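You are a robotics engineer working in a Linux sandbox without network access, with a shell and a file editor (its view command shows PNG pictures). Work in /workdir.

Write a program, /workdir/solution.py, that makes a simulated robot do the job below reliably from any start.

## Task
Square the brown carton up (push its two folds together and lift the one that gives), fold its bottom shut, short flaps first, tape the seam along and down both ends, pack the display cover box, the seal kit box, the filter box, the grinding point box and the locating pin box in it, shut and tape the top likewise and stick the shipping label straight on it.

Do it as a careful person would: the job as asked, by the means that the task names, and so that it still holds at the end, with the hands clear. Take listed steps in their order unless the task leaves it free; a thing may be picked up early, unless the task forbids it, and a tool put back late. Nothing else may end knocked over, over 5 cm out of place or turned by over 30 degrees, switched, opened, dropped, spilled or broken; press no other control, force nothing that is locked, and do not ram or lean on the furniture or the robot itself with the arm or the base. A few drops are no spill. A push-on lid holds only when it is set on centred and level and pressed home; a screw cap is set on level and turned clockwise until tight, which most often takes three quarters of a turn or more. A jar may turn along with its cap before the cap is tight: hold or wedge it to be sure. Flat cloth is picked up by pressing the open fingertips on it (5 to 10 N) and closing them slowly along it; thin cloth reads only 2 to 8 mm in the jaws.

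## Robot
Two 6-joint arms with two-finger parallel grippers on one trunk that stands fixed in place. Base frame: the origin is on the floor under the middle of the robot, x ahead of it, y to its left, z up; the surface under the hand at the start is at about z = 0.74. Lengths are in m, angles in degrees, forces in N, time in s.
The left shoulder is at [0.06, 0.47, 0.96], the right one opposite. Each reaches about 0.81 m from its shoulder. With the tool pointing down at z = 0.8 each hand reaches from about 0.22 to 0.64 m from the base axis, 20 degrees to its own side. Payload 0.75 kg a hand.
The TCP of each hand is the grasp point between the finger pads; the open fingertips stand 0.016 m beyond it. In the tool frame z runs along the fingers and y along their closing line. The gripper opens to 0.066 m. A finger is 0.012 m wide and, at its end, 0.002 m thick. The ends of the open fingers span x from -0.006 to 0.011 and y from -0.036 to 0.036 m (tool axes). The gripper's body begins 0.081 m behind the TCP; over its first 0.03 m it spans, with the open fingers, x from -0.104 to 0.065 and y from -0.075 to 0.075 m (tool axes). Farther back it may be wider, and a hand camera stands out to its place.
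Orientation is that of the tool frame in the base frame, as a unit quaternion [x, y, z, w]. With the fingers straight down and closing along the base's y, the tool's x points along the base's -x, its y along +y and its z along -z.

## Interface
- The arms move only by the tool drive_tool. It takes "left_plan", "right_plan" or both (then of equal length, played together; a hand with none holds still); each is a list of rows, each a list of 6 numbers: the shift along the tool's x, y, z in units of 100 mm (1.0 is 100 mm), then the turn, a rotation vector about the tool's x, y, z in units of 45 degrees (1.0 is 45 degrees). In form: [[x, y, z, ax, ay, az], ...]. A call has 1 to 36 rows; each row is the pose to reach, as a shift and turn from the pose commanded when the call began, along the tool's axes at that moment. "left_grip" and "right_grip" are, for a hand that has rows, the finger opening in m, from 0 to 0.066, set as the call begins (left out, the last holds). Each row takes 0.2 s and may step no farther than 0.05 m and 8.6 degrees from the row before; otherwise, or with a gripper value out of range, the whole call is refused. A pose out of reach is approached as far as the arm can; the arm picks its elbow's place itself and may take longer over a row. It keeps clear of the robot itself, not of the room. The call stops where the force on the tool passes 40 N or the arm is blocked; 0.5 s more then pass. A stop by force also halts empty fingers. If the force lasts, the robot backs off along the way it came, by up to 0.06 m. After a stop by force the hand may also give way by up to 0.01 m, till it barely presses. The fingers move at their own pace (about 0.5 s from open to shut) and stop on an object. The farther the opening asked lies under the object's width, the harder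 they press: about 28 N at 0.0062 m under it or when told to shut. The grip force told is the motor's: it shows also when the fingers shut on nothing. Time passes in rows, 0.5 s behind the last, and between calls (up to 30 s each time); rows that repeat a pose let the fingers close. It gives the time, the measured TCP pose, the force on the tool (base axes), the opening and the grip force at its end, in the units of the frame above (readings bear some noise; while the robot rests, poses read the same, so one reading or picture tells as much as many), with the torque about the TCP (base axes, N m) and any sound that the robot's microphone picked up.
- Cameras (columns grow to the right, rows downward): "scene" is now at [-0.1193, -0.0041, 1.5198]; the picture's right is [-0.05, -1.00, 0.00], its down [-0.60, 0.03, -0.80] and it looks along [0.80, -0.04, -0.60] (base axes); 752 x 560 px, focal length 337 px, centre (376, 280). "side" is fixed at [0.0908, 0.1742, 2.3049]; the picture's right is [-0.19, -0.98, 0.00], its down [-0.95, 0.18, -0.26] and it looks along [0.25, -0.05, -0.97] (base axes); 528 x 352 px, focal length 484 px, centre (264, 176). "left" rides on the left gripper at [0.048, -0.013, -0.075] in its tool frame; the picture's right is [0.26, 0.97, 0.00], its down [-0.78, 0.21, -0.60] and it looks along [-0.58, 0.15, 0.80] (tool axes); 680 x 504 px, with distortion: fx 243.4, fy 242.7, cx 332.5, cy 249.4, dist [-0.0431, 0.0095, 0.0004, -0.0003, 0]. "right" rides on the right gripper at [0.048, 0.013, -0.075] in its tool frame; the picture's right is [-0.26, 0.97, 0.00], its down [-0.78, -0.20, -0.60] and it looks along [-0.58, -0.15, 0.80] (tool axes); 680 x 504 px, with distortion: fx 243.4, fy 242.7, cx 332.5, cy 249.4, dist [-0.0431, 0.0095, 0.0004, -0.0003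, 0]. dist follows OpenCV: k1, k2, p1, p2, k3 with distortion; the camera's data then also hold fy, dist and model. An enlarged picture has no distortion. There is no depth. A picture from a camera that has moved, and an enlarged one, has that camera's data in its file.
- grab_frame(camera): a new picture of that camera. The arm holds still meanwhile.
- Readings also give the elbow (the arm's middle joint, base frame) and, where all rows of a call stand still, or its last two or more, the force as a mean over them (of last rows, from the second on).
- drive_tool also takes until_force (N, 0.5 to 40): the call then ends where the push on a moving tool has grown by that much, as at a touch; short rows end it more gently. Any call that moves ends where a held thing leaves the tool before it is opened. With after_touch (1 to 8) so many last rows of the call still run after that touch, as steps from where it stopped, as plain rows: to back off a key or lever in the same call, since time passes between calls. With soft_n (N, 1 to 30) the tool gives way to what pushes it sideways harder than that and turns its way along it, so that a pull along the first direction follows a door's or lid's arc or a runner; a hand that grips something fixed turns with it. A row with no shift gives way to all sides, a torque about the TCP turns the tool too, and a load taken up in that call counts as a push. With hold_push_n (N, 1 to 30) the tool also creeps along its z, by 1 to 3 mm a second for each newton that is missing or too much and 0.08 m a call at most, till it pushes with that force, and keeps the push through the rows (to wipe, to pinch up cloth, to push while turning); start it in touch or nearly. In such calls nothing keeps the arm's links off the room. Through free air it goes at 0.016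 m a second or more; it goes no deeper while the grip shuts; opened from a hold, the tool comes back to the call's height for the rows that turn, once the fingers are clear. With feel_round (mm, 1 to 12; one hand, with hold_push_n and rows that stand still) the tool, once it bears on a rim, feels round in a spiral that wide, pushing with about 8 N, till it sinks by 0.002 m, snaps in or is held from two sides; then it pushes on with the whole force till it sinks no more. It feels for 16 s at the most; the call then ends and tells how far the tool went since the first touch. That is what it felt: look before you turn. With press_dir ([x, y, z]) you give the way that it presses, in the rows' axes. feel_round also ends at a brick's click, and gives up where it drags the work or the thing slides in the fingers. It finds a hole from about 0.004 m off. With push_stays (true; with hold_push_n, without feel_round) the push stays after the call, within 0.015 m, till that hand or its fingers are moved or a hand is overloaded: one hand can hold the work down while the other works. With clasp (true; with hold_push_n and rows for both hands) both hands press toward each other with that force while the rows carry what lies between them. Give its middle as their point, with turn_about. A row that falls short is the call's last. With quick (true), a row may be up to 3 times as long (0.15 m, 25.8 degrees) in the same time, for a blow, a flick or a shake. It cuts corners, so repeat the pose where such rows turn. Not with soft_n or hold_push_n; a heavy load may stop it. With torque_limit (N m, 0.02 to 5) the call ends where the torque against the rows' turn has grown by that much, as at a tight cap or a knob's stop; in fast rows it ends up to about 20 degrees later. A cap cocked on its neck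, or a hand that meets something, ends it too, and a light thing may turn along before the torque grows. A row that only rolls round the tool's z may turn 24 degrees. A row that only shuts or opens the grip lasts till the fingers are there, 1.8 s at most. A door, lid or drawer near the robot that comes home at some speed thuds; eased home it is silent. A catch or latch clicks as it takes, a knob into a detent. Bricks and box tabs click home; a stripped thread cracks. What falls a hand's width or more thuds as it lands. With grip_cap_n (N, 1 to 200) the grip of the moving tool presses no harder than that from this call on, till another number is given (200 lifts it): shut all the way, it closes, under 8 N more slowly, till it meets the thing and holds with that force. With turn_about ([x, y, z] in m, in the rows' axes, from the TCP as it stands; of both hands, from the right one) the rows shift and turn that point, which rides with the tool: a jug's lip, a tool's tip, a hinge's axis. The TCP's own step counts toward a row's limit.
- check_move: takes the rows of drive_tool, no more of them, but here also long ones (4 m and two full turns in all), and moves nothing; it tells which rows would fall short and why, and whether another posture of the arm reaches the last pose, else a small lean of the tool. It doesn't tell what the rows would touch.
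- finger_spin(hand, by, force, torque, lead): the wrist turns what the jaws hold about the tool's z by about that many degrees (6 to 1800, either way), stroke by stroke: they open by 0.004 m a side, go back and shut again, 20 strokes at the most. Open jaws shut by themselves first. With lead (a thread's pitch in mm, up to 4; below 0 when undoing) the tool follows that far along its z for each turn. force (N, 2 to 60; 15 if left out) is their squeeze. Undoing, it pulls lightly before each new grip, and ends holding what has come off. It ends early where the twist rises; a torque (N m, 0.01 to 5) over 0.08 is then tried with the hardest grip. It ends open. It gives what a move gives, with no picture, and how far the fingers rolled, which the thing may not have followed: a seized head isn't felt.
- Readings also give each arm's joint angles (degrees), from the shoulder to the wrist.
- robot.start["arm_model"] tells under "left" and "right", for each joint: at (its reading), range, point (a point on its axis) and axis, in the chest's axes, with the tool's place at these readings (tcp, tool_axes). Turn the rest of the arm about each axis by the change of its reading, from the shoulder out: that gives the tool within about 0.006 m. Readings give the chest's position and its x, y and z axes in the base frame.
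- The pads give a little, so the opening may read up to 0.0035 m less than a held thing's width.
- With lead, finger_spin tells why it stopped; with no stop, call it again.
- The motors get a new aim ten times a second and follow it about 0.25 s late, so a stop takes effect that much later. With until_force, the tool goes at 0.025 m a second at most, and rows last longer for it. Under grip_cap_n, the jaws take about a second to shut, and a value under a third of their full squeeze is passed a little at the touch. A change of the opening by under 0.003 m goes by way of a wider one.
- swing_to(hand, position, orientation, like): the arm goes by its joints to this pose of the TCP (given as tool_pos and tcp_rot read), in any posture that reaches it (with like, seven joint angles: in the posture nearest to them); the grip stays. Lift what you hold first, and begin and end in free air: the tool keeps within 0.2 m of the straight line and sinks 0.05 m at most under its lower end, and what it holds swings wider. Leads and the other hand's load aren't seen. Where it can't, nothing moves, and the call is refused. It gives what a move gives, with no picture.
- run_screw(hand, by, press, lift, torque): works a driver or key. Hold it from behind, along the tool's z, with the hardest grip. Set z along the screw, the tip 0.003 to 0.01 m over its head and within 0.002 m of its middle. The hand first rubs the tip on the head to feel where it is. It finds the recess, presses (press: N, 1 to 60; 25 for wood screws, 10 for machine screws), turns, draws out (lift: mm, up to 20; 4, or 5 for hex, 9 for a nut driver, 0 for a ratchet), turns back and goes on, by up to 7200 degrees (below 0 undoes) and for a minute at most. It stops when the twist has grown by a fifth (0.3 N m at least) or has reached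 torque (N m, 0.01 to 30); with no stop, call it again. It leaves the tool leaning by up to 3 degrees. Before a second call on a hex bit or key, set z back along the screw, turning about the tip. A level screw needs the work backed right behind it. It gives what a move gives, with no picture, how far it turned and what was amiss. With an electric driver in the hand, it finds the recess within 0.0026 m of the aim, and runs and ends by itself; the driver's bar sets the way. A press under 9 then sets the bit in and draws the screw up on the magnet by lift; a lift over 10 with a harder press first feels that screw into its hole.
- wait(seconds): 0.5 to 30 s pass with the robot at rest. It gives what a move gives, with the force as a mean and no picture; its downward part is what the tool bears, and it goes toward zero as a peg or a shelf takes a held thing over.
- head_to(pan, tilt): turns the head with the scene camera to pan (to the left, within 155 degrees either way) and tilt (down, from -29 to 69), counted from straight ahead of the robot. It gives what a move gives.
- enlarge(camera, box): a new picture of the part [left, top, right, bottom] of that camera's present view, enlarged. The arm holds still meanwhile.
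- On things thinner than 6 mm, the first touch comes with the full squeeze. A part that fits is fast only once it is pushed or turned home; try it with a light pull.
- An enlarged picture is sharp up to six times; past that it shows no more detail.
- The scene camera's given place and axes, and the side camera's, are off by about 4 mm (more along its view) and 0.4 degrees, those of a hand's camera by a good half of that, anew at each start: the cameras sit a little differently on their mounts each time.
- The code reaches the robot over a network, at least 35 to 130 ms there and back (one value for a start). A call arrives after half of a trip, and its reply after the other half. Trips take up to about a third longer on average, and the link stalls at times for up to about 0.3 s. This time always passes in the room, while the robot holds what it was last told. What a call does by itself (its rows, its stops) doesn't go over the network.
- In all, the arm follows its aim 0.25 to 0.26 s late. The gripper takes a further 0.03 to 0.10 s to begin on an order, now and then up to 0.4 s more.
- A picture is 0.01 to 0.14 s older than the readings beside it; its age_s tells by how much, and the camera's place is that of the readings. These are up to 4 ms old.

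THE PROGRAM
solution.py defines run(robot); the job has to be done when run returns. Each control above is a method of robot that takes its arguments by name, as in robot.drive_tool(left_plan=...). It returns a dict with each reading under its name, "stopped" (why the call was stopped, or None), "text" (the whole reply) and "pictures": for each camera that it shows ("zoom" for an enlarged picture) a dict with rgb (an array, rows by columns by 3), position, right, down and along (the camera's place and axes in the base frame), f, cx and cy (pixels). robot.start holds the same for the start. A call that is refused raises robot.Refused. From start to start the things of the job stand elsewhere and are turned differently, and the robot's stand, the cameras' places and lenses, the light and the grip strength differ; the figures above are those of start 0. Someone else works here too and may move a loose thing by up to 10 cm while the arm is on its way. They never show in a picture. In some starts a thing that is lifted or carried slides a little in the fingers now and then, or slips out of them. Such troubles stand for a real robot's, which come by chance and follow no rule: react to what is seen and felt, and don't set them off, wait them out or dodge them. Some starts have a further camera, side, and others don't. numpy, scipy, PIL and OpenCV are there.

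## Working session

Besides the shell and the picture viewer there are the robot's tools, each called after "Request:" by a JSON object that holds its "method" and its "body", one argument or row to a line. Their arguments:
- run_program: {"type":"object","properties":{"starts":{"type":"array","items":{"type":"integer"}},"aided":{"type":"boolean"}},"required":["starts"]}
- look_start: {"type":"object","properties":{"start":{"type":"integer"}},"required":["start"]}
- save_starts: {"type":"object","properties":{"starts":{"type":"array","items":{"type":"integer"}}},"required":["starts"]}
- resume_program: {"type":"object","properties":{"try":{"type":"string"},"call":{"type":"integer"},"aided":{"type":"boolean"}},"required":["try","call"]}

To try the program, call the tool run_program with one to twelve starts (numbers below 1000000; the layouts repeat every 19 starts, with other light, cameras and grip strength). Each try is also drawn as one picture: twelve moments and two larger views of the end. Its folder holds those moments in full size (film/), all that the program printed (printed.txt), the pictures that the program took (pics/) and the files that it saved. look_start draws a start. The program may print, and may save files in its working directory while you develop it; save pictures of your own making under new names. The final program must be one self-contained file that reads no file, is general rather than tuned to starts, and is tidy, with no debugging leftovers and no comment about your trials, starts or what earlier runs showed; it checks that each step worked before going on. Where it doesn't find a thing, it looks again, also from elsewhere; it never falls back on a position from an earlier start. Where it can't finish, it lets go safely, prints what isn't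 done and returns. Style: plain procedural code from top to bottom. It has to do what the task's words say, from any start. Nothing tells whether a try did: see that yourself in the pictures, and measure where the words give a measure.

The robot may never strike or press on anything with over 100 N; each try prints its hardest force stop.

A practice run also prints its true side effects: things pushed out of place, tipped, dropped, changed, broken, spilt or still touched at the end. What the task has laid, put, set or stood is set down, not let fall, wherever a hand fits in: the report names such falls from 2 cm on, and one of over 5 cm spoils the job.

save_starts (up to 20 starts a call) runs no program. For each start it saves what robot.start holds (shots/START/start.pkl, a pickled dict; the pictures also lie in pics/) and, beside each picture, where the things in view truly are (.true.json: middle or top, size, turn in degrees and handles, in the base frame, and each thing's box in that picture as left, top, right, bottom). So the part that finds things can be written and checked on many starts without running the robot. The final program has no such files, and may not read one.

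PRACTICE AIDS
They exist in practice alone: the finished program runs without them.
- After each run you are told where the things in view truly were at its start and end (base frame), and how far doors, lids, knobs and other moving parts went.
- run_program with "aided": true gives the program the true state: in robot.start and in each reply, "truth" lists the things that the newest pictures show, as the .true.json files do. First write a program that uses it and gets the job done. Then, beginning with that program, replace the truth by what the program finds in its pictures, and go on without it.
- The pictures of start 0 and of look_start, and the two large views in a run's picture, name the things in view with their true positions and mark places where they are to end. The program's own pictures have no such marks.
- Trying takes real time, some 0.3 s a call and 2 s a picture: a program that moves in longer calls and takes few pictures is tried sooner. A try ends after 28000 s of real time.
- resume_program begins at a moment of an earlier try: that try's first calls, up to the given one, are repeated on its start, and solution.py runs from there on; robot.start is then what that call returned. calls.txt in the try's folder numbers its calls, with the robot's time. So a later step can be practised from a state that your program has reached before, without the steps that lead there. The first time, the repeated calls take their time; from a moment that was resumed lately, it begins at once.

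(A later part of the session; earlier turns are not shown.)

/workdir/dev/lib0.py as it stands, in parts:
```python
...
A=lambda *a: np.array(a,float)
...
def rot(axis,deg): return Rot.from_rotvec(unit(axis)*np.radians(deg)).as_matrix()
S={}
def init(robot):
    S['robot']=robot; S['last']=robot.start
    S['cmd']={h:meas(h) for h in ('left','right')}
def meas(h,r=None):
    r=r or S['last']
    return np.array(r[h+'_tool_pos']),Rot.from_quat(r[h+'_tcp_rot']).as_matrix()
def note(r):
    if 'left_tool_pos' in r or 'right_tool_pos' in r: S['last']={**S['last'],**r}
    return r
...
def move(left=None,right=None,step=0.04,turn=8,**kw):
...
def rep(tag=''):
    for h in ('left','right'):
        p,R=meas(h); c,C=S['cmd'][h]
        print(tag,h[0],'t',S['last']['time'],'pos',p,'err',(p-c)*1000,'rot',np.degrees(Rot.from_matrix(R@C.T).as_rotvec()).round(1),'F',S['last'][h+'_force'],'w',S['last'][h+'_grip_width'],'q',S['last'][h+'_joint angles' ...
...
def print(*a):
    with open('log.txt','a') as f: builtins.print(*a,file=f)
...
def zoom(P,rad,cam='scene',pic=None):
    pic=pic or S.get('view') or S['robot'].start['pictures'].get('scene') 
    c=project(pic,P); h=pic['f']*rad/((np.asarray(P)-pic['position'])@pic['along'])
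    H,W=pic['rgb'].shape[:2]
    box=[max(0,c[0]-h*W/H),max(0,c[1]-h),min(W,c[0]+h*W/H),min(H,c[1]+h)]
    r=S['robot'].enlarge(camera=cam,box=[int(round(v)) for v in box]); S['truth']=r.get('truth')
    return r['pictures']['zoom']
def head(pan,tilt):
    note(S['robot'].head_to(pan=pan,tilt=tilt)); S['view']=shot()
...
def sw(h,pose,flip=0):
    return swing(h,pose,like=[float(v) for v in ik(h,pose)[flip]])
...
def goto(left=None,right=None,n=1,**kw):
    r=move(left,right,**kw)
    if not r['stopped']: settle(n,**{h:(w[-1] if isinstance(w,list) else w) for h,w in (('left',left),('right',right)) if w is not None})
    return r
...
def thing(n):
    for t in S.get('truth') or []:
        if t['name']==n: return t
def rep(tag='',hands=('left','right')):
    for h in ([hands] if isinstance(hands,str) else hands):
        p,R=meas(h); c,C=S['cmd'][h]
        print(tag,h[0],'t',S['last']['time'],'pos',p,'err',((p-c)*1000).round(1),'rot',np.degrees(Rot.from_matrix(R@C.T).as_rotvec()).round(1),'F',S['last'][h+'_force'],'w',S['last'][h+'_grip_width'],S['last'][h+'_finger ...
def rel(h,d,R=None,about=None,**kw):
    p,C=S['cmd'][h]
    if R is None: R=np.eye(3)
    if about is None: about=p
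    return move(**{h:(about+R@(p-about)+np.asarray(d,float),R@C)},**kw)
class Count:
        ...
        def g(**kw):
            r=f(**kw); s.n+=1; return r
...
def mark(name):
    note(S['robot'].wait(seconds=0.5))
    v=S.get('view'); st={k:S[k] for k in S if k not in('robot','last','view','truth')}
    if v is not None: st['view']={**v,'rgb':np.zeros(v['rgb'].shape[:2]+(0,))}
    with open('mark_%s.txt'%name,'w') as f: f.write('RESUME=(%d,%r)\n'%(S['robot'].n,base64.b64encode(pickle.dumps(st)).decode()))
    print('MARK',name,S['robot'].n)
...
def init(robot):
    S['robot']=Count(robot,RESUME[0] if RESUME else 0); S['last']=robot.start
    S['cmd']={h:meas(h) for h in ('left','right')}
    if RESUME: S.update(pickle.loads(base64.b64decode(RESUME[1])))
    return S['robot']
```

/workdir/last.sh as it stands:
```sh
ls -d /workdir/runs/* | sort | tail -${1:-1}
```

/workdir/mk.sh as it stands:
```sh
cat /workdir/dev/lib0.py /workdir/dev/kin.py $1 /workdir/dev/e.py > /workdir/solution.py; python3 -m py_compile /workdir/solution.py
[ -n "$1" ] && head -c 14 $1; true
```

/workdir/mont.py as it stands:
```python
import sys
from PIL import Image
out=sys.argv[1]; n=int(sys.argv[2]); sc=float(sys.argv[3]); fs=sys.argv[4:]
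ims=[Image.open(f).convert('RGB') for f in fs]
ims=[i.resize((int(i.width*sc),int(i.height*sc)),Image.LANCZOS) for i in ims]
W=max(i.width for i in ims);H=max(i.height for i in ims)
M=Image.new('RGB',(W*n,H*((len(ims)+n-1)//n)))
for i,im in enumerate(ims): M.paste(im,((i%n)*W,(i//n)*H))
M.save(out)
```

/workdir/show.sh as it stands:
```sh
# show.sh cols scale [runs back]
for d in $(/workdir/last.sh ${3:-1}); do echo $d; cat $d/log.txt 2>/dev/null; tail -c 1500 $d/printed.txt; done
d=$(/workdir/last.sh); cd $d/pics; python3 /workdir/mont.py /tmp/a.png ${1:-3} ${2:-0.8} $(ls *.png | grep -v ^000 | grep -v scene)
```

```bash
cd /workdir; ./show.sh 4 0.68 | grep -v carton; tail -1 $(./last.sh)/calls.txt
```

```text
/workdir/runs/007_start2
{'name': 'red tape gun', 'centre': [0.489, -0.276, 0.769], 'size': [0.307, 0.125, 0.058], 'yaw': 10.0, 'tilt': 0, 'foot_top_z': [0.74, 0.798], 'handles': [[0.4, -0.309, 0.769]]}
at r t 8.8 pos [ 0.3797 -0.3147  0.7609] err [-5.  -3.  -6.7] rot [-0.8  1.2 -0.2] F [0.8, -0.4, -1.2] w 0.0499 0.1 q [ 26.  26. 119.  -1.  36.  17.]
grip r t 10.0 pos [ 0.3797 -0.3145  0.761 ] err [-5.  -2.8 -6.6] rot [-0.6  1.2 -0.4] F [0.2, 0.6, -0.1] w 0.023 33.0 q [ 26.  26. 119.  -0.  36.  17.]
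up r t 17.0 pos [ 0.5655 -0.277   1.0159] err [-30.   -2.5 -23.5] rot [-0.6  2.1 -0. ] F [-4.5, -1.3, -3.9] w 0.0216 33.8 q [ 21.  52.  15.   0. 115.  11.]
hold l t 23.1 pos [0.4256 0.1849 0.7634] err [ 5.6 -5.1 18.4] rot [-1.2 -1.3 -0.5] F [-9.2, 7.3, 24.7] w 0.0 25.7 q [ 33.  32. 112.  43.  19.  -5.]
over r t 26.8 pos [ 0.3944 -0.096   1.0359] err [-31.4  -9.2 -26.5] rot [-2.3  1.8  0.1] F [-6.1, -3.8, -5.8] w 0.0216 32.6 q [39. 15. 80. 25. 67. 33.]
 {'name': 'shipping label', 'centre': [0.6, 0.37, 0.815], 'size': [0.076, 0.114, 0.0], 'yaw': -90.0, 'tilt': 0, 'foot_top_z': [0.814, 0.816]}
 {'name': 'red tape gun', 'centre': [0.41, -0.022, 0.935], 'size': [0.307, 0.125, 0.058], 'yaw': 87.0, 'tilt': 84, 'foot_top_z': [0.768, 1.102]}
MARK a 18
dn r t 29.2 pos [ 0.3965 -0.0941  1.0136] err [-29.3  -7.3 -18.8] rot [-1.5  1.   0.3] F [0.3, 1.4, 0.4] w 0.0216 33.4 q [39. 15. 84. 26. 63. 31.]
dn r t 30.2 pos [ 0.3979 -0.0913  1.0117] err [-27.9  -4.5 -10.7] rot [-0.3  0.6  0. ] F [1.0, 0.3, 5.1] w 0.0216 32.9 q [39. 15. 85. 27. 61. 30.]
dn r t 31.1 pos [ 0.3985 -0.0898  1.0072] err [-27.3  -3.   -5.2] rot [ 0.4 -0.   0. ] F [0.7, 0.2, 8.0] w 0.0216 33.1 q [39. 15. 86. 28. 59. 29.]
dn r t 32.1 pos [ 0.398  -0.0894  0.9963] err [-27.8  -2.6  -6.1] rot [ 0.5  0.2 -0. ] F [0.2, 0.6, 3.8] w 0.0218 33.1 q [39. 16. 87. 29. 57. 28.]
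{'name': 'red tape gun', 'centre': [0.426, -0.004, 0.908], 'size': [0.307, 0.125, 0.058], 'yaw': 74.0, 'tilt': 73, 'foot_top_z': [0.744, 1.073], 'handles': [[0.415, -0.071, 0.975]]}
go r t 33.3 pos [ 0.3968 -0.1158  0.9773] err [-29.   -4.  -25.1] rot [-1.5  1.4  0.4] F [5.6, 5.3, -1.4] w 0.0218 32.9 q [37. 15. 92. 29. 58. 24.]
go r t 34.5 pos [ 0.3966 -0.1409  0.9777] err [-29.2  -4.1 -24.7] rot [-1.6  1.7  0.3] F [5.5, 4.9, -0.7] w 0.0218 32.5 q [34. 12. 96. 30. 58. 21.]
{'name': 'red tape gun', 'centre': [0.448, -0.061, 0.899], 'size': [0.307, 0.125, 0.058], 'yaw': 52.0, 'tilt': 60, 'foot_top_z': [0.742, 1.055], 'handles': [[0.416, -0.125, 0.962]]}
go r t 35.7 pos [ 0.3966 -0.1656  0.9783] err [-29.2  -3.8 -24.1] rot [-1.5  1.7  0.3] F [7.1, 5.5, -2.2] w 0.0218 33.3 q [31. 10. 99. 31. 59. 18.]
go r t 36.8 pos [ 0.3973 -0.1914  0.9786] err [-28.5  -4.6 -23.8] rot [-1.4  1.7  0.4] F [5.9, 3.4, -1.6] w 0.0218 33.1 q [ 28.   8. 102.  32.  60.  14.]
{'name': 'red tape gun', 'centre': [0.449, -0.113, 0.899], 'size': [0.307, 0.125, 0.058], 'yaw': 53.0, 'tilt': 60, 'foot_top_z': [0.742, 1.056], 'handles': [[0.417, -0.176, 0.962]]}
MARK b 30
up r t 39.3 pos [ 0.3943 -0.193   1.0015] err [-31.5  -6.2 -30.9] rot [-1.9  2.7  0.5] F [1.0, 0.1, -6.4] w 0.0216 32.5 q [28.  6. 99. 31. 65. 17.]
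{'name': 'red tape gun', 'centre': [0.43, -0.117, 0.909], 'size': [0.307, 0.125, 0.058], 'yaw': 64.0, 'tilt': 71, 'foot_top_z': [0.744, 1.075], 'handles': [[0.413, -0.178, 0.981]]}
up r t 40.7 pos [ 0.3954 -0.1931  1.0286] err [-30.4  -6.3 -33.8] rot [-2.1  3.   0.6] F [1.2, 0.8, -6.6] w 0.0218 32.7 q [27.  6. 94. 29. 70. 20.]
{'name': 'red tape gun', 'centre': [0.411, -0.12, 0.928], 'size': [0.307, 0.125, 0.058], 'yaw': 85.0, 'tilt': 81, 'foot_top_z': [0.76, 1.096], 'handles': [[0.411, -0.177, 1.004]]}
up r t 42.2 pos [ 0.3975 -0.1927  1.0591] err [-28.3  -5.9 -33.3] rot [-2.2  3.1  0.5] F [0.3, 0.4, -6.8] w 0.0218 32.8 q [27.  5. 89. 28. 74. 23.]
{'name': 'red tape gun', 'centre': [0.414, -0.12, 0.958], 'size': [0.307, 0.125, 0.058], 'yaw': 84.0, 'tilt': 81, 'foot_top_z': [0.79, 1.126], 'handles': [[0.414, -0.177, 1.034]]}
36 42.2 s enlarge
```

View /tmp/a.png

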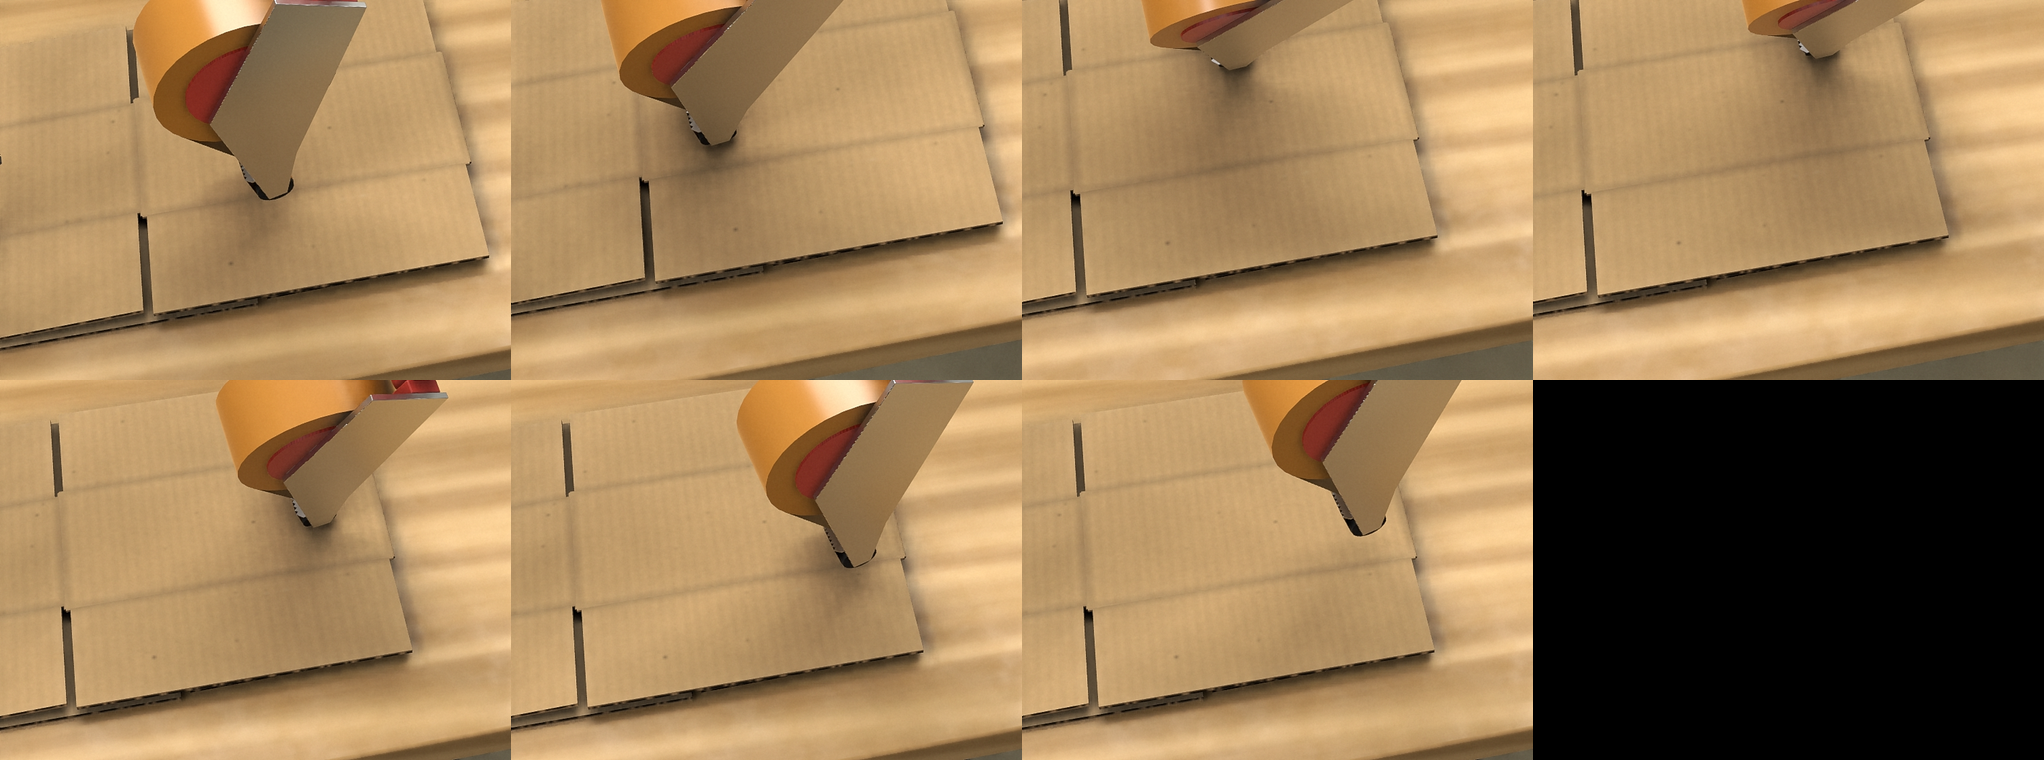

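```bash
cd /workdir; cp runs/007_start2/mark_a.txt /tmp/m7a.txt; cat > dev/e.py <<'EOF'
def gun(tag,T=None,rad=0.2):
    p,R=meas('right')
    zoom(p+R[:,2]*0.12 if T is None else T,rad); g=thing('red tape gun')
    if 'handles' in g:
        d=A(*g['centre'])-g['handles'][0]
        print(tag,'dir',d,'side angle',np.degrees(np.arcsin(d[0]/0.093)).round(1),'tool',np.degrees(np.arcsin(R[0,2])).round(1),'yaw',g['yaw'],'tilt',g['tilt'],'handle-tcp',R.T@(g['handles'][0]-p),'foot',g['foot_top_z'][0])
    else: print(tag,g)
def run(robot):
    robot=init(robot)
    rel('right',[0,0,0.03]); gun('0')
    for a in (10,10,10,10,-10,-10,-10,-10,-10,-10,-10):
        rel('right',[0,0,0],rot(S['cmd']['right'][1][:,1],a),turn=3); gun(a)
    note(robot.wait(seconds=10)); gun('w')
EOF
./mk.sh /tmp/m7a.txt
```

```text
RESUME=(18,'gA
```

Request:
{"method": "resume_program", "body": {
  "try": "007_start2",
  "call": 18,
  "aided": true
}}

```text
start 2: the program ran to its end; ended at 55 s after 26 calls; force stops 0; side effects: pk carton left is still touched; pk gun is still touched; picture: runs/008_start2/film.png
truly, at the start (base frame, m): brown carton middle [0.465, 0.125, 0.742], turned -90.0 degrees; display cover box middle [0.344, 0.31, 0.752], turned -98.0 degrees; brown carton inside top [0.42, 0.125, 0.818], turned -90.0 degrees; seal kit box middle [0.67, 0.221, 0.752], turned -18.0 degrees; filter box middle [0.489, 0.428, 0.758], turned -147.0 degrees; grinding point box middle [0.357, 0.568, 0.751], turned 152.0 degrees; locating pin box middle [0.484, -0.443, 0.754], turned -180.0 degrees; shipping label middle [0.6, 0.37, 0.815], turned -90.0 degrees; brown carton back bottom flap middle [0.376, -0.025, 0.751], turned to 0.0 degrees (shut 90.0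, open 0.0); brown carton back wall middle [0.465, -0.025, 0.751], turned to 178.0 degrees (shut 90.0, open 0.0); brown carton front bottom flap middle [0.376, 0.125, 0.742], turned to 0.0 degrees (shut 90.0, open 0.0); brown carton left bottom flap middle [0.38, 0.16, 0.748], turned to 0.0 degrees (shut 90.0, open 0.0); brown carton left wall middle [0.465, 0.16, 0.748], turned to 2.0 degrees (shut 90.0, open 0.0); brown carton back top flap middle [0.554, -0.025, 0.751], turned to 0.0 degrees (shut 90.0, open 0.0); label feeder middle [0.626, 0.37, 0.777], turned -90.0 degrees; brown carton front top flap middle [0.554, 0.125, 0.742], turned to 0.0 degrees (shut 90.0, open 0.0)
truly, at the end (base frame, m): brown carton middle [0.471, 0.12, 0.742], turned -90.0 degrees; display cover box middle [0.344, 0.31, 0.752], turned -98.0 degrees; brown carton inside top [0.427, 0.12, 0.818], turned -90.0 degrees; seal kit box middle [0.67, 0.221, 0.752], turned -18.0 degrees; filter box middle [0.489, 0.428, 0.758], turned -147.0 degrees; grinding point box middle [0.357, 0.568, 0.751], turned 152.0 degrees; locating pin box middle [0.484, -0.443, 0.754], turned -180.0 degrees; shipping label middle [0.6, 0.37, 0.815], turned -90.0 degrees; brown carton left wall middle [0.472, 0.155, 0.748], turned to 2.0 degrees (shut 90.0, open 0.0); brown carton left bottom flap middle [0.387, 0.156, 0.748], turned to 0.0 degrees (shut 90.0, open 0.0); brown carton front bottom flap middle [0.383, 0.121, 0.742], turned to 0.2 degrees (shut 90.0, open 0.0); brown carton left top flap middle [0.557, 0.154, 0.748], turned to 0.0 degrees (shut 90.0, open 0.0); red tape gun middle [0.415, -0.022, 0.959], turned 92.0 degrees; brown carton front top flap middle [0.56, 0.119, 0.742], turned to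 -0.0 degrees (shut 90.0, open 0.0); brown carton back wall middle [0.47, -0.03, 0.751], turned to 178.0 degrees (shut 90.0, open 0.0); brown carton back bottom flap middle [0.382, -0.029, 0.751], turned to 0.0 degrees (shut 90.0, open 0.0)
truly, parts that move: brown carton back bottom flap turns from 90 (shut) to 0 (open) degrees: 0 at the start, 0 to 0 on the way, 0 at the end; brown carton back wall turns from 90 (shut) to 0 (open) degrees: 178 at the start, 178 to 178 on the way, 178 at the end; brown carton front bottom flap turns from 90 (shut) to 0 (open) degrees: 0 at the start, 0 to 0.2 on the way, 0.2 at the end; brown carton left bottom flap turns from 90 (shut) to 0 (open) degrees: 0 at the start, 0 to 0 on the way, 0 at the end; brown carton left wall turns from 90 (shut) to 0 (open) degrees: 2 at the start, 2 to 2 on the way, 2 at the end; brown carton back top flap turns from 90 (shut) to 0 (open) degrees: 0 at the start, 0 to 0 on the way, 0 at the end; brown carton front top flap turns from 90 (shut) to 0 (open) degrees: 0 at the start, 0 to 0 on the way, -0 at the end; brown carton left top flap turns from 90 (shut) to 0 (open) degrees: 0 at the start, 0 to 0 on the way, 0 at the end
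```

```bash
cd /workdir; ./show.sh 5 0.5 | grep -v carton; tail -1 $(./last.sh)/calls.txt
```

```text
/workdir/runs/008_start2
0 dir [-0.001  0.057 -0.076] side angle -0.6 tool -0.4 yaw 87.0 tilt 84 handle-tcp [-0.0166  0.0018  0.0297] foot 0.796
10 dir [-0.017  0.056 -0.074] side angle -10.5 tool -10.0 yaw 108.0 tilt 92 handle-tcp [-0.0182  0.0005  0.0315] foot 0.797
10 dir [-0.032  0.054 -0.071] side angle -20.1 tool -19.3 yaw 126.0 tilt 101 handle-tcp [-0.0187 -0.0003  0.0329] foot 0.797
10 dir [-0.024  0.056 -0.073] side angle -15.0 tool -29.5 yaw 120.0 tilt 101 handle-tcp [-0.0231 -0.0014  0.0294] foot 0.795
10 dir [-0.032  0.054 -0.071] side angle -20.1 tool -40.2 yaw 129.0 tilt 107 handle-tcp [-0.0267 -0.0006  0.0288] foot 0.79
-10 dir [-0.016  0.056 -0.075] side angle -9.9 tool -30.5 yaw 111.0 tilt 99 handle-tcp [-0.024  -0.002   0.0274] foot 0.782
-10 dir [ 0.     0.056 -0.076] side angle 0.0 tool -20.7 yaw 90.0 tilt 90 handle-tcp [-0.023  -0.0022  0.0269] foot 0.786
-10 dir [ 0.014  0.057 -0.075] side angle 8.7 tool -10.6 yaw 71.0 tilt 82 handle-tcp [-0.0217 -0.0015  0.026 ] foot 0.789
-10 dir [ 0.006  0.057 -0.076] side angle 3.7 tool -1.1 yaw 78.0 tilt 82 handle-tcp [-0.0188  0.0003  0.0289] foot 0.789
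-10 dir [-0.007  0.054 -0.078] side angle -4.3 tool 9.1 yaw 96.0 tilt 89 handle-tcp [-0.0123  0.0019  0.0329] foot 0.788
-10 dir [ 0.004  0.054 -0.078] side angle 2.5 tool 18.9 yaw 80.0 tilt 83 handle-tcp [-0.0105  0.0039  0.0319] foot 0.79
-10 dir [-0.003  0.054 -0.079] side angle -1.8 tool 29.1 yaw 92.0 tilt 88 handle-tcp [-0.0048  0.0053  0.0319] foot 0.792
w dir [-0.003  0.053 -0.079] side angle -1.8 tool 29.2 yaw 92.0 tilt 88 handle-tcp [-0.004   0.0058  0.0316] foot 0.792
44 55.2 s enlarge
```

```bash
cd /workdir; python3 - <<'EOF'
s=open('dev/e.py').read()
i=s.index('def run')
open('dev/gunlib.py','w').write(s[:i])
EOF
cat dev/gunlib.py > dev/e.py; cat >> dev/e.py <<'EOF'
def run(robot):
    robot=init(robot)
    T=A(0.41,-0.01,0.76)
    rel('right',[0.03,0,0],step=0.01)
    rel('right',[0,0,-0.028],step=0.005); rep('dn','right'); gun('dn'); zoom(T+0.03*X,0.05)
    for i in range(4):
        rel('right',[0,-0.02,-0.004],step=0.004); rep('go','right'); gun('go'); 
    zoom(T+0.03*X-0.06*Y,0.07)
    rel('right',[0,0,0.05],step=0.005); rep('up','right'); zoom(T+0.03*X-0.06*Y,0.07)
EOF
./mk.sh /tmp/m7a.txt
```

```text
RESUME=(18,'gA
```

Request:
{"method": "resume_program", "body": {
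  "try": "007_start2",
  "call": 18,
  "aided": true
}}

```text
start 2: the program ran to its end; ended at 41 s after 15 calls; force stops 0; side effects: pk carton left is still touched; pk gun is still touched; picture: runs/009_start2/film.png
truly, at the start (base frame, m): brown carton middle [0.465, 0.125, 0.742], turned -90.0 degrees; display cover box middle [0.344, 0.31, 0.752], turned -98.0 degrees; brown carton inside top [0.42, 0.125, 0.818], turned -90.0 degrees; seal kit box middle [0.67, 0.221, 0.752], turned -18.0 degrees; filter box middle [0.489, 0.428, 0.758], turned -147.0 degrees; grinding point box middle [0.357, 0.568, 0.751], turned 152.0 degrees; locating pin box middle [0.484, -0.443, 0.754], turned -180.0 degrees; shipping label middle [0.6, 0.37, 0.815], turned -90.0 degrees; brown carton back bottom flap middle [0.376, -0.025, 0.751], turned to 0.0 degrees (shut 90.0, open 0.0); brown carton back wall middle [0.465, -0.025, 0.751], turned to 178.0 degrees (shut 90.0, open 0.0); brown carton front bottom flap middle [0.376, 0.125, 0.742], turned to 0.0 degrees (shut 90.0, open 0.0); brown carton left bottom flap middle [0.38, 0.16, 0.748], turned to 0.0 degrees (shut 90.0, open 0.0); brown carton left wall middle [0.465, 0.16, 0.748], turned to 2.0 degrees (shut 90.0, open 0.0); brown carton back top flap middle [0.554, -0.025, 0.751], turned to 0.0 degrees (shut 90.0, open 0.0); label feeder middle [0.626, 0.37, 0.777], turned -90.0 degrees; brown carton front top flap middle [0.554, 0.125, 0.742], turned to 0.0 degrees (shut 90.0, open 0.0)
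truly, at the end (base frame, m): brown carton middle [0.47, 0.121, 0.742], turned -90.0 degrees; display cover box middle [0.344, 0.31, 0.752], turned -98.0 degrees; brown carton inside top [0.426, 0.121, 0.818], turned -90.0 degrees; seal kit box middle [0.67, 0.221, 0.752], turned -18.0 degrees; filter box middle [0.489, 0.428, 0.758], turned -147.0 degrees; grinding point box middle [0.357, 0.568, 0.751], turned 152.0 degrees; locating pin box middle [0.484, -0.443, 0.754], turned -180.0 degrees; shipping label middle [0.6, 0.37, 0.815], turned -90.0 degrees; brown carton left wall middle [0.471, 0.156, 0.748], turned to 2.0 degrees (shut 90.0, open 0.0); brown carton left bottom flap middle [0.386, 0.156, 0.748], turned to 0.0 degrees (shut 90.0, open 0.0); brown carton front bottom flap middle [0.381, 0.121, 0.742], turned to 0.2 degrees (shut 90.0, open 0.0); brown carton left top flap middle [0.555, 0.155, 0.748], turned to 0.0 degrees (shut 90.0, open 0.0); red tape gun middle [0.444, -0.099, 0.932], turned 83.0 degrees; brown carton front top flap middle [0.559, 0.12, 0.742], turned to -0.0 degrees (shut 90.0, open 0.0); brown carton back wall middle [0.469, -0.029, 0.751], turned to 178.0 degrees (shut 90.0, open 0.0); brown carton back bottom flap middle [0.38, -0.029, 0.751], turned to 0.0 degrees (shut 90.0, open 0.0)
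truly, parts that move: brown carton back bottom flap turns from 90 (shut) to 0 (open) degrees: 0 at the start, 0 to 0 on the way, 0 at the end; brown carton back wall turns from 90 (shut) to 0 (open) degrees: 178 at the start, 178 to 178 on the way, 178 at the end; brown carton front bottom flap turns from 90 (shut) to 0 (open) degrees: 0 at the start, 0 to 0.2 on the way, 0.2 at the end; brown carton left bottom flap turns from 90 (shut) to 0 (open) degrees: 0 at the start, 0 to 0 on the way, 0 at the end; brown carton left wall turns from 90 (shut) to 0 (open) degrees: 2 at the start, 2 to 2 on the way, 2 at the end; brown carton back top flap turns from 90 (shut) to 0 (open) degrees: 0 at the start, 0 to 0 on the way, 0 at the end; brown carton front top flap turns from 90 (shut) to 0 (open) degrees: 0 at the start, 0 to 0 on the way, -0 at the end; brown carton left top flap turns from 90 (shut) to 0 (open) degrees: 0 at the start, 0 to 0 on the way, 0 at the end
```

```bash
cd /workdir; ./show.sh 4 0.6 | grep -v carton; tail -1 $(./last.sh)/calls.txt
```

```text
/workdir/runs/009_start2
dn r t 31.0 pos [ 0.4266 -0.0934  1.0147] err [-29.2  -6.6 -19.7] rot [-1.7  1.1  0.3] F [-0.6, 0.4, 0.0] w 0.0216 32.8 q [37. 20. 76. 26. 66. 30.]
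dn dir [-0.001  0.058 -0.076] side angle -0.6 tool 0.2 yaw 87.0 tilt 83 handle-tcp [-0.0153  0.0024  0.0302] foot 0.747
go r t 32.9 pos [ 0.4265 -0.1073  1.0108] err [-29.3  -0.5 -19.6] rot [-0.7  1.3  0.4] F [5.5, 4.8, 2.2] w 0.0216 32.7 q [35. 18. 80. 28. 65. 27.]
go dir [ 0.     0.061 -0.073] side angle 0.0 tool 0.0 yaw 86.0 tilt 83 handle-tcp [-0.0155  0.0018  0.0302] foot 0.746
go r t 34.7 pos [ 0.4261 -0.127   1.0092] err [-29.7  -0.2 -17.2] rot [-0.3  1.3  0.4] F [5.5, 4.7, 4.1] w 0.0216 33.0 q [33. 16. 84. 29. 64. 24.]
go dir [ 0.     0.062 -0.072] side angle 0.0 tool 0.0 yaw 86.0 tilt 82 handle-tcp [-0.0159  0.0025  0.0301] foot 0.746
go r t 36.5 pos [ 0.4263 -0.1466  1.0071] err [-29.5   0.2 -15.3] rot [-0.1  1.1  0.4] F [5.7, 5.1, 3.1] w 0.0216 32.8 q [31. 14. 87. 30. 64. 21.]
go dir [ 0.001  0.063 -0.071] side angle 0.6 tool 0.2 yaw 85.0 tilt 82 handle-tcp [-0.0156  0.002   0.0298] foot 0.746
go r t 38.4 pos [ 0.4258 -0.166   1.0044] err [-30.    0.8 -14. ] rot [-0.1  1.   0.5] F [4.8, 5.1, 3.6] w 0.0216 33.0 q [28. 12. 90. 31. 64. 18.]
go dir [ 0.003  0.064 -0.07 ] side angle 1.8 tool 0.2 yaw 82.0 tilt 80 handle-tcp [-0.0161  0.0027  0.0294] foot 0.745
up r t 41.2 pos [ 0.4252 -0.1729  1.0324] err [-30.6  -6.1 -36. ] rot [-2.3  3.2  0.5] F [0.4, 0.8, -8.4] w 0.0216 33.4 q [28. 12. 84. 28. 72. 22.]
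33 41.3 s enlarge
```

View /tmp/a.png

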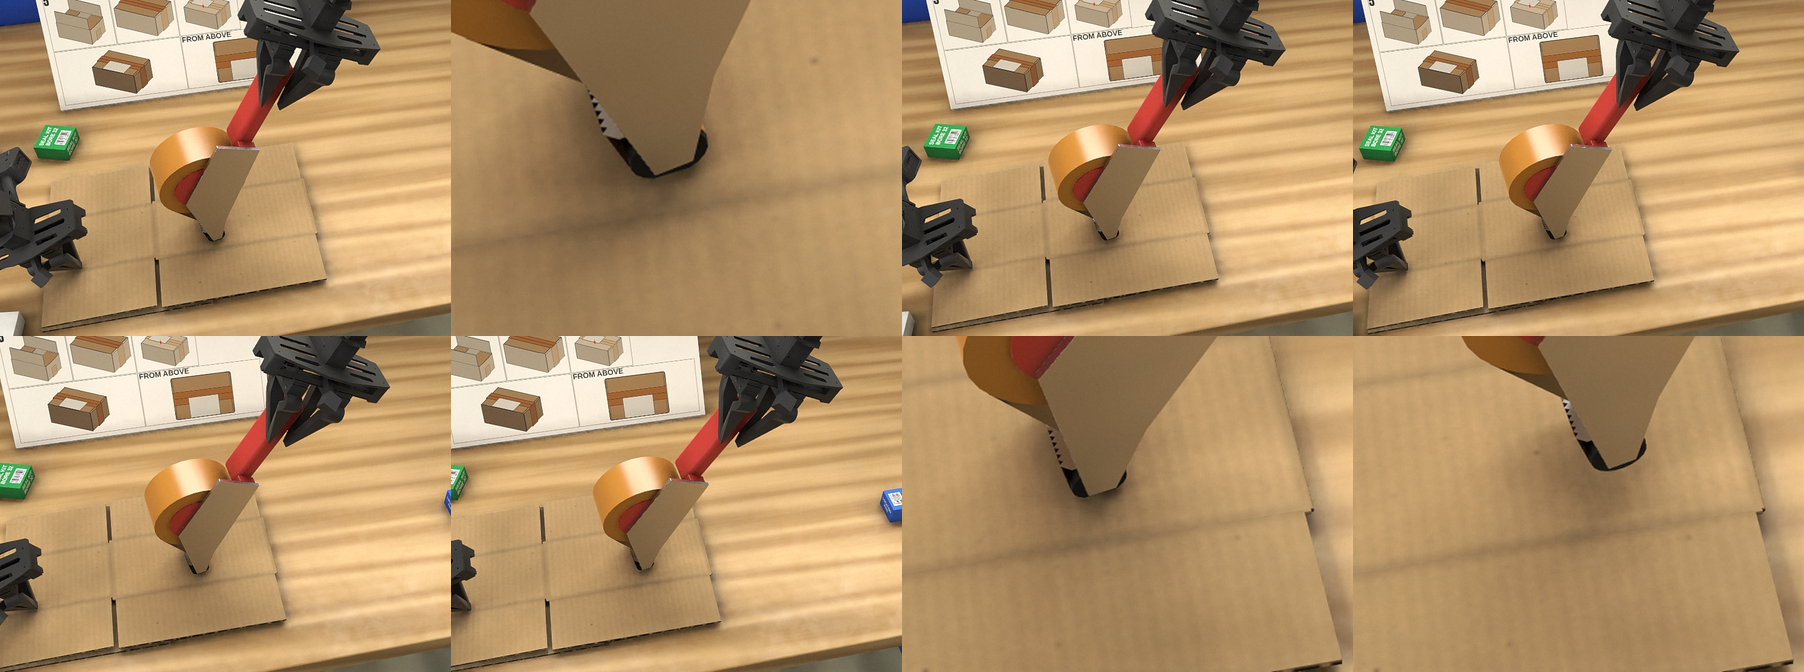

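```bash
cd /workdir; cat >> dev/lib0.py <<'EOF'
def tip(P,R): return (np.asarray(P,float)-0.016*R[:,2],R)
def aim(az,pitch,roll=0):
    """tool pointing to azimuth az, pitch below horizontal; big camera on top"""
    return rot(Z,az)@rot(Y,pitch)@rot(X,roll)@np.array([[0,0,1],[0,1,0],[-1,0,0.]])
def cart(tag=''):
    o={}
    for t in S.get('truth') or []:
        n=t['name']
        if n=='brown carton': o['C']=(t['centre'],t['yaw'],t['tilt'])
        elif n.startswith('brown carton') and 'now' in t: o[''.join(w[0] for w in n.split()[2:]).replace('f','F',1) if n.split()[2]=='front' else ''.join(w[0] for w in n.split()[2:])]=t['now']
    print(tag,' '.join('%s=%s'%kv for kv in sorted(o.items())))
EOF
cat > dev/e.py <<'EOF'
def run(robot):
    robot=init(robot)
    RR=aim(90,55); RL=aim(-90,50)
    sw('right',tip([0.465,-0.155,0.88],RR)); sw('left',tip([0.465,0.25,0.88],RL)); head(3,52)
    goto(right=tip([0.465,-0.15,0.77],RR),left=tip([0.465,0.25,0.77],RL)); rep('over')
    C=A(0.465,0.05,0.8)
    zoom(C,0.22)
    move(right=(S['cmd']['right'][0]-0.033*Z,RR),left=(S['cmd']['left'][0]-0.033*Z,RL),step=0.015); rep('down')
    def both(dl,dr,**kw): return move(left=(S['cmd']['left'][0]+dl,S['cmd']['left'][1]),right=(S['cmd']['right'][0]+dr,S['cmd']['right'][1]),**kw)
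    for i in range(3):
        both(-0.008*Y,0.008*Y,step=0.008); rep('in'); zoom(C,0.22); cart()
    mark('a')
    a0=0
    for a in (10,20,35,50,70,90,105):
        f=lambda a:A(0,-0.15*np.cos(np.radians(a)),0.15*np.sin(np.radians(a)))
        both(0*Y,f(a)-f(a0),step=0.01); a0=a; rep(a); zoom(C,0.22); cart()
    both(0.03*Y+0.0*Z,-0.08*Y,step=0.01); zoom(C,0.22); cart()
    note(robot.wait(seconds=10)); zoom(C,0.22); cart()
EOF
./mk.sh
```

```text
(no output)
```

Request:
{"method": "run_program", "body": {
  "starts": [2],
  "aided": true
}}

```text
start 2: the program ran to its end; ended at 37 s after 33 calls; force stops 1, the hardest at 40 N; side effects: none; picture: runs/010_start2/film.png
truly, at the start (base frame, m): brown carton middle [0.465, 0.125, 0.742], turned -90.0 degrees; display cover box middle [0.344, 0.31, 0.752], turned -98.0 degrees; brown carton inside top [0.42, 0.125, 0.818], turned -90.0 degrees; seal kit box middle [0.67, 0.221, 0.752], turned -18.0 degrees; filter box middle [0.489, 0.428, 0.758], turned -147.0 degrees; grinding point box middle [0.357, 0.568, 0.751], turned 152.0 degrees; locating pin box middle [0.484, -0.443, 0.754], turned -180.0 degrees; shipping label middle [0.6, 0.37, 0.815], turned -90.0 degrees; brown carton back bottom flap middle [0.376, -0.025, 0.751], turned to 0.0 degrees (shut 90.0, open 0.0); brown carton back wall middle [0.465, -0.025, 0.751], turned to 178.0 degrees (shut 90.0, open 0.0); brown carton front bottom flap middle [0.376, 0.125, 0.742], turned to 0.0 degrees (shut 90.0, open 0.0); brown carton left bottom flap middle [0.38, 0.16, 0.748], turned to 0.0 degrees (shut 90.0, open 0.0); brown carton left wall middle [0.465, 0.16, 0.748], turned to 2.0 degrees (shut 90.0, open 0.0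); brown carton back top flap middle [0.554, -0.025, 0.751], turned to 0.0 degrees (shut 90.0, open 0.0); label feeder middle [0.626, 0.37, 0.777], turned -90.0 degrees; brown carton front top flap middle [0.554, 0.125, 0.742], turned to 0.0 degrees (shut 90.0, open 0.0)
truly, at the end (base frame, m): brown carton middle [0.463, 0.131, 0.742], turned -89.0 degrees; display cover box middle [0.344, 0.31, 0.752], turned -98.0 degrees; brown carton inside top [0.419, 0.13, 0.818], turned -89.0 degrees; seal kit box middle [0.67, 0.221, 0.752], turned -18.0 degrees; filter box middle [0.489, 0.428, 0.758], turned -147.0 degrees; grinding point box middle [0.357, 0.568, 0.751], turned 152.0 degrees; locating pin box middle [0.484, -0.443, 0.754], turned -180.0 degrees; shipping label middle [0.6, 0.37, 0.815], turned -90.0 degrees; brown carton left wall middle [0.463, 0.166, 0.748], turned to 2.0 degrees (shut 90.0, open 0.0); brown carton left top flap middle [0.548, 0.168, 0.748], turned to 0.0 degrees (shut 90.0, open 0.0); brown carton left bottom flap middle [0.378, 0.164, 0.748], turned to 0.0 degrees (shut 90.0, open 0.0); brown carton back wall middle [0.466, -0.019, 0.751], turned to 178.0 degrees (shut 90.0, open 0.0); brown carton back bottom flap middle [0.377, -0.021, 0.751], turned to 0.0 degrees (shut 90.0, open 0.0); brown carton front top flap middle [0.552, 0.132, 0.742], turned to 0.0 degrees (shut 90.0, open 0.0); brown carton right bottom flap middle [0.382, -0.056, 0.744], turned to -0.0 degrees (shut 90.0, open 0.0); brown carton front bottom flap middle [0.375, 0.129, 0.742], turned to 0.0 degrees (shut 90.0, open 0.0)
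truly, parts that move: brown carton back bottom flap turns from 90 (shut) to 0 (open) degrees: 0 at the start, 0 to 0 on the way, 0 at the end; brown carton back wall turns from 90 (shut) to 0 (open) degrees: 178 at the start, 178 to 178 on the way, 178 at the end; brown carton front bottom flap turns from 90 (shut) to 0 (open) degrees: 0 at the start, 0 to 0 on the way, 0 at the end; brown carton left bottom flap turns from 90 (shut) to 0 (open) degrees: 0 at the start, 0 to 0 on the way, 0 at the end; brown carton left wall turns from 90 (shut) to 0 (open) degrees: 2 at the start, 2 to 2 on the way, 2 at the end; brown carton back top flap turns from 90 (shut) to 0 (open) degrees: 0 at the start, 0 to 0 on the way, 0 at the end; brown carton front top flap turns from 90 (shut) to 0 (open) degrees: 0 at the start, 0 to 0 on the way, 0 at the end; brown carton left top flap turns from 90 (shut) to 0 (open) degrees: 0 at the start, 0 to 0 on the way, 0 at the end
```

```bash
cd /workdir; ./show.sh 5 0.52; tail -1 $(./last.sh)/calls.txt
```

```text
/workdir/runs/010_start2
over l t 8.1 pos [0.4624 0.26   0.7783] err [-6.  -1.1 -7.2] rot [ 0.5  1.  -0.6] F [-2.9, -0.7, 0.6] w 0.066 0.1 q [  12.   36.  105.   58.   47. -123.]
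over r t 8.1 pos [ 0.4615 -0.1602  0.7775] err [ -5.3  -5.1 -11. ] rot [-0.9  1.2 -0. ] F [-4.1, -3.2, 0.8] w 0.066 0.0 q [  26.   39.   96.   51.   41. -102.]
down l t 9.3 pos [0.4614 0.2612 0.7573] err [-7.   0.1  4.8] rot [-0.5  1.5 -0.1] F [-13.4, 8.4, 24.5] w 0.066 0.2 q [  11.   40.  104.   61.   47. -126.]
down r t 9.3 pos [ 0.4623 -0.1606  0.7642] err [-4.5 -5.5  8.7] rot [0.2 1.3 0.1] F [-17.3, -16.9, 29.8] w 0.066 0.4 q [  26.   42.   95.   53.   41. -105.]
STOP stopped in row 2 (right hand): the force on the tool passed its limit at 40 N (the readings are from after the stop); the commanded pose is now the measured one
in l t 10.2 pos [0.4606 0.2613 0.7576] err [0. 0. 0.] rot [0. 0. 0.] F [-1.5, 1.8, 4.7] w 0.066 0.0 q [  11.   40.  104.   61.   48. -126.]
in r t 10.2 pos [ 0.4618 -0.1606  0.7644] err [0. 0. 0.] rot [0. 0. 0.] F [-2.3, -1.1, 2.3] w 0.066 0.0 q [  26.   42.   95.   53.   42. -104.]
 C=([0.465, 0.125, 0.742], -90.0, 0) bbf=0.0 btf=0.0 bw=178.0 lbf=0.0 ltf=0.0 lw=2.0 rbf=-0.0
in l t 11.2 pos [0.4616 0.2611 0.7576] err [1.  7.8 0. ] rot [0.2 0.2 0.5] F [-6.1, 5.3, 5.2] w 0.066 0.1 q [  11.   40.  104.   61.   48. -126.]
in r t 11.2 pos [ 0.4627 -0.1545  0.7669] err [ 0.9 -1.9  2.5] rot [ 0.1 -0.4 -0. ] F [-5.1, -2.9, 3.6] w 0.066 0.0 q [  26.   42.   94.   53.   41. -103.]
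 C=([0.465, 0.125, 0.742], -90.0, 0) bbf=0.0 btf=0.0 bw=178.0 lbf=0.0 ltf=0.0 lw=2.0 rbf=-0.0
in l t 12.2 pos [0.4609 0.2478 0.759 ] err [0.3 2.5 1.4] rot [ 0.4 -0.2 -0.1] F [-4.5, 1.9, 2.1] w 0.066 0.2 q [  13.   40.  104.   61.   47. -125.]
in r t 12.2 pos [ 0.463  -0.148   0.7667] err [ 1.2 -3.4  2.3] rot [ 0.1 -0.4 -0.2] F [-5.5, -3.1, 2.8] w 0.066 0.0 q [  27.   42.   93.   52.   41. -102.]
 C=([0.463, 0.131, 0.742], -89.0, 0) Ftf=0.0 bbf=0.0 bw=178.0 lbf=0.0 ltf=0.0 lw=2.0 rbf=-0.0
MARK a 15
10 l t 14.5 pos [0.4612 0.2476 0.759 ] err [0.6 2.3 1.4] rot [ 0.2 -0.3  0. ] F [-3.1, 0.8, 2.4] w 0.066 0.1 q [  13.   40.  104.   61.   47. -125.]
10 r t 14.5 pos [ 0.4599 -0.1461  0.7807] err [-1.9 -3.8 -9.7] rot [-0.5  0.4 -0.2] F [2.6, 0.3, -4.9] w 0.066 0.0 q [ 27.  40.  93.  50.  43. -98.]
 C=([0.463, 0.131, 0.742], -89.0, 0) Ftf=0.0 bbf=0.0 bw=178.0 lbf=0.0 ltf=0.0 lw=2.0 rbf=-0.0
20 l t 15.7 pos [0.4613 0.2476 0.759 ] err [0.7 2.3 1.4] rot [ 0.2 -0.3  0. ] F [-2.6, 0.6, 1.5] w 0.066 0.1 q [  13.   40.  104.   61.   47. -125.]
20 r t 15.7 pos [ 0.459  -0.141   0.8041] err [ -2.8  -5.4 -11.6] rot [-0.7  0.7 -0.1] F [0.0, -0.5, -4.7] w 0.066 0.0 q [ 28.  38.  92.  47.  45. -94.]
 C=([0.463, 0.131, 0.742], -89.0, 0) Ftf=0.0 bbf=0.0 bw=178.0 lbf=0.0 ltf=0.0 lw=2.0 rbf=-0.0
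35 l t 17.2 pos [0.4614 0.2475 0.759 ] err [0.8 2.2 1.4] rot [ 0.2 -0.3  0. ] F [-2.0, 0.1, 1.5] w 0.066 0.0 q [  13.   40.  104.   61.   47. -125.]
35 r t 17.2 pos [ 0.4592 -0.1223  0.8391] err [ -2.6  -4.8 -11.3] rot [-0.9  0.7 -0.1] F [2.1, 0.5, -2.8] w 0.066 0.1 q [ 30.  35.  89.  43.  48. -87.]
 C=([0.463, 0.131, 0.742], -89.0, 0) Fbf=0.0 Ftf=0.0 bbf=0.0 bw=178.0 lbf=0.0 ltf=0.0 lw=2.0 rbf=-0.0
50 l t 18.6 pos [0.4615 0.2476 0.7593] err [0.9 2.3 1.7] rot [ 0.2 -0.3  0. ] F [-3.0, 1.0, 1.5] w 0.066 0.1 q [  13.   40.  104.   61.   47. -125.]
50 r t 18.6 pos [ 0.4595 -0.0965  0.8659] err [ -2.3  -5.5 -13.4] rot [-0.8  0.6 -0.1] F [0.8, 0.9, -3.5] w 0.066 0.1 q [ 33.  34.  84.  40.  50. -80.]
 C=([0.463, 0.131, 0.742], -89.0, 0) Fbf=0.0 Ftf=0.0 bbf=0.0 bw=178.0 lbf=0.0 ltf=0.0 lw=2.0 rbf=-0.0
70 l t 20.5 pos [0.4616 0.2475 0.7592] err [1.  2.2 1.6] rot [ 0.2 -0.3  0. ] F [-1.9, 1.0, 1.7] w 0.066 0.1 q [  13.   40.  104.   61.   47. -125.]
70 r t 20.5 pos [ 0.4611 -0.0494  0.9058] err [-0.7 -3.5  0.4] rot [-0.  -0.6 -0.1] F [-6.5, -5.7, 0.7] w 0.066 0.0 q [ 37.  36.  74.  35.  54. -69.]
 C=([0.463, 0.131, 0.742], -89.0, 0) Fbf=0.0 Ftf=0.0 bbf=0.0 bw=178.0 lbf=0.0 ltf=0.0 lw=2.0 rbf=-0.0
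90 l t 22.3 pos [0.4617 0.2474 0.7592] err [1.1 2.1 1.6] rot [ 0.2 -0.3  0. ] F [-1.8, 0.8, 1.5] w 0.066 0.0 q [  13.   40.  104.   61.   47. -125.]
90 r t 22.3 pos [0.462  0.0011 0.9144] err [ 0.2 -4.3  0. ] rot [-0.3 -0.5 -0.2] F [-7.0, -7.4, 0.2] w 0.066 0.1 q [ 41.  42.  60.  31.  58. -60.]
 C=([0.463, 0.131, 0.742], -89.0, 0) Fbf=0.0 Ftf=0.0 bbf=0.0 btf=0.0 bw=178.0 lbf=0.0 ltf=0.0 lw=2.0
105 l t 23.7 pos [0.4617 0.2474 0.7592] err [1.1 2.1 1.6] rot [ 0.2 -0.3  0. ] F [-2.1, 0.8, 1.4] w 0.066 0.0 q [  13.   40.  104.   61.   47. -125.]
105 r t 23.7 pos [0.4625 0.0401 0.908 ] err [ 0.7 -4.1 -1.3] rot [-0.4 -0.6 -0.1] F [-8.9, -8.5, -0.8] w 0.066 0.0 q [ 44.  50.  46.  28.  62. -54.]
 C=([0.463, 0.131, 0.742], -89.0, 0) Fbf=0.0 Ftf=0.0 bbf=0.0 btf=0.0 bw=178.0 lbf=0.0 ltf=0.0 lw=2.0
 C=([0.463, 0.131, 0.742], -89.0, 0) Fbf=0.0 Ftf=0.0 bbf=0.0 bw=178.0 lbf=0.0 ltf=0.0 lw=2.0 rbf=-0.0
 C=([0.463, 0.131, 0.742], -89.0, 0) Fbf=0.0 Ftf=0.0 bbf=0.0 bw=178.0 lbf=0.0 ltf=0.0 lw=2.0 rbf=-0.0
33 36.6 s enlarge
```

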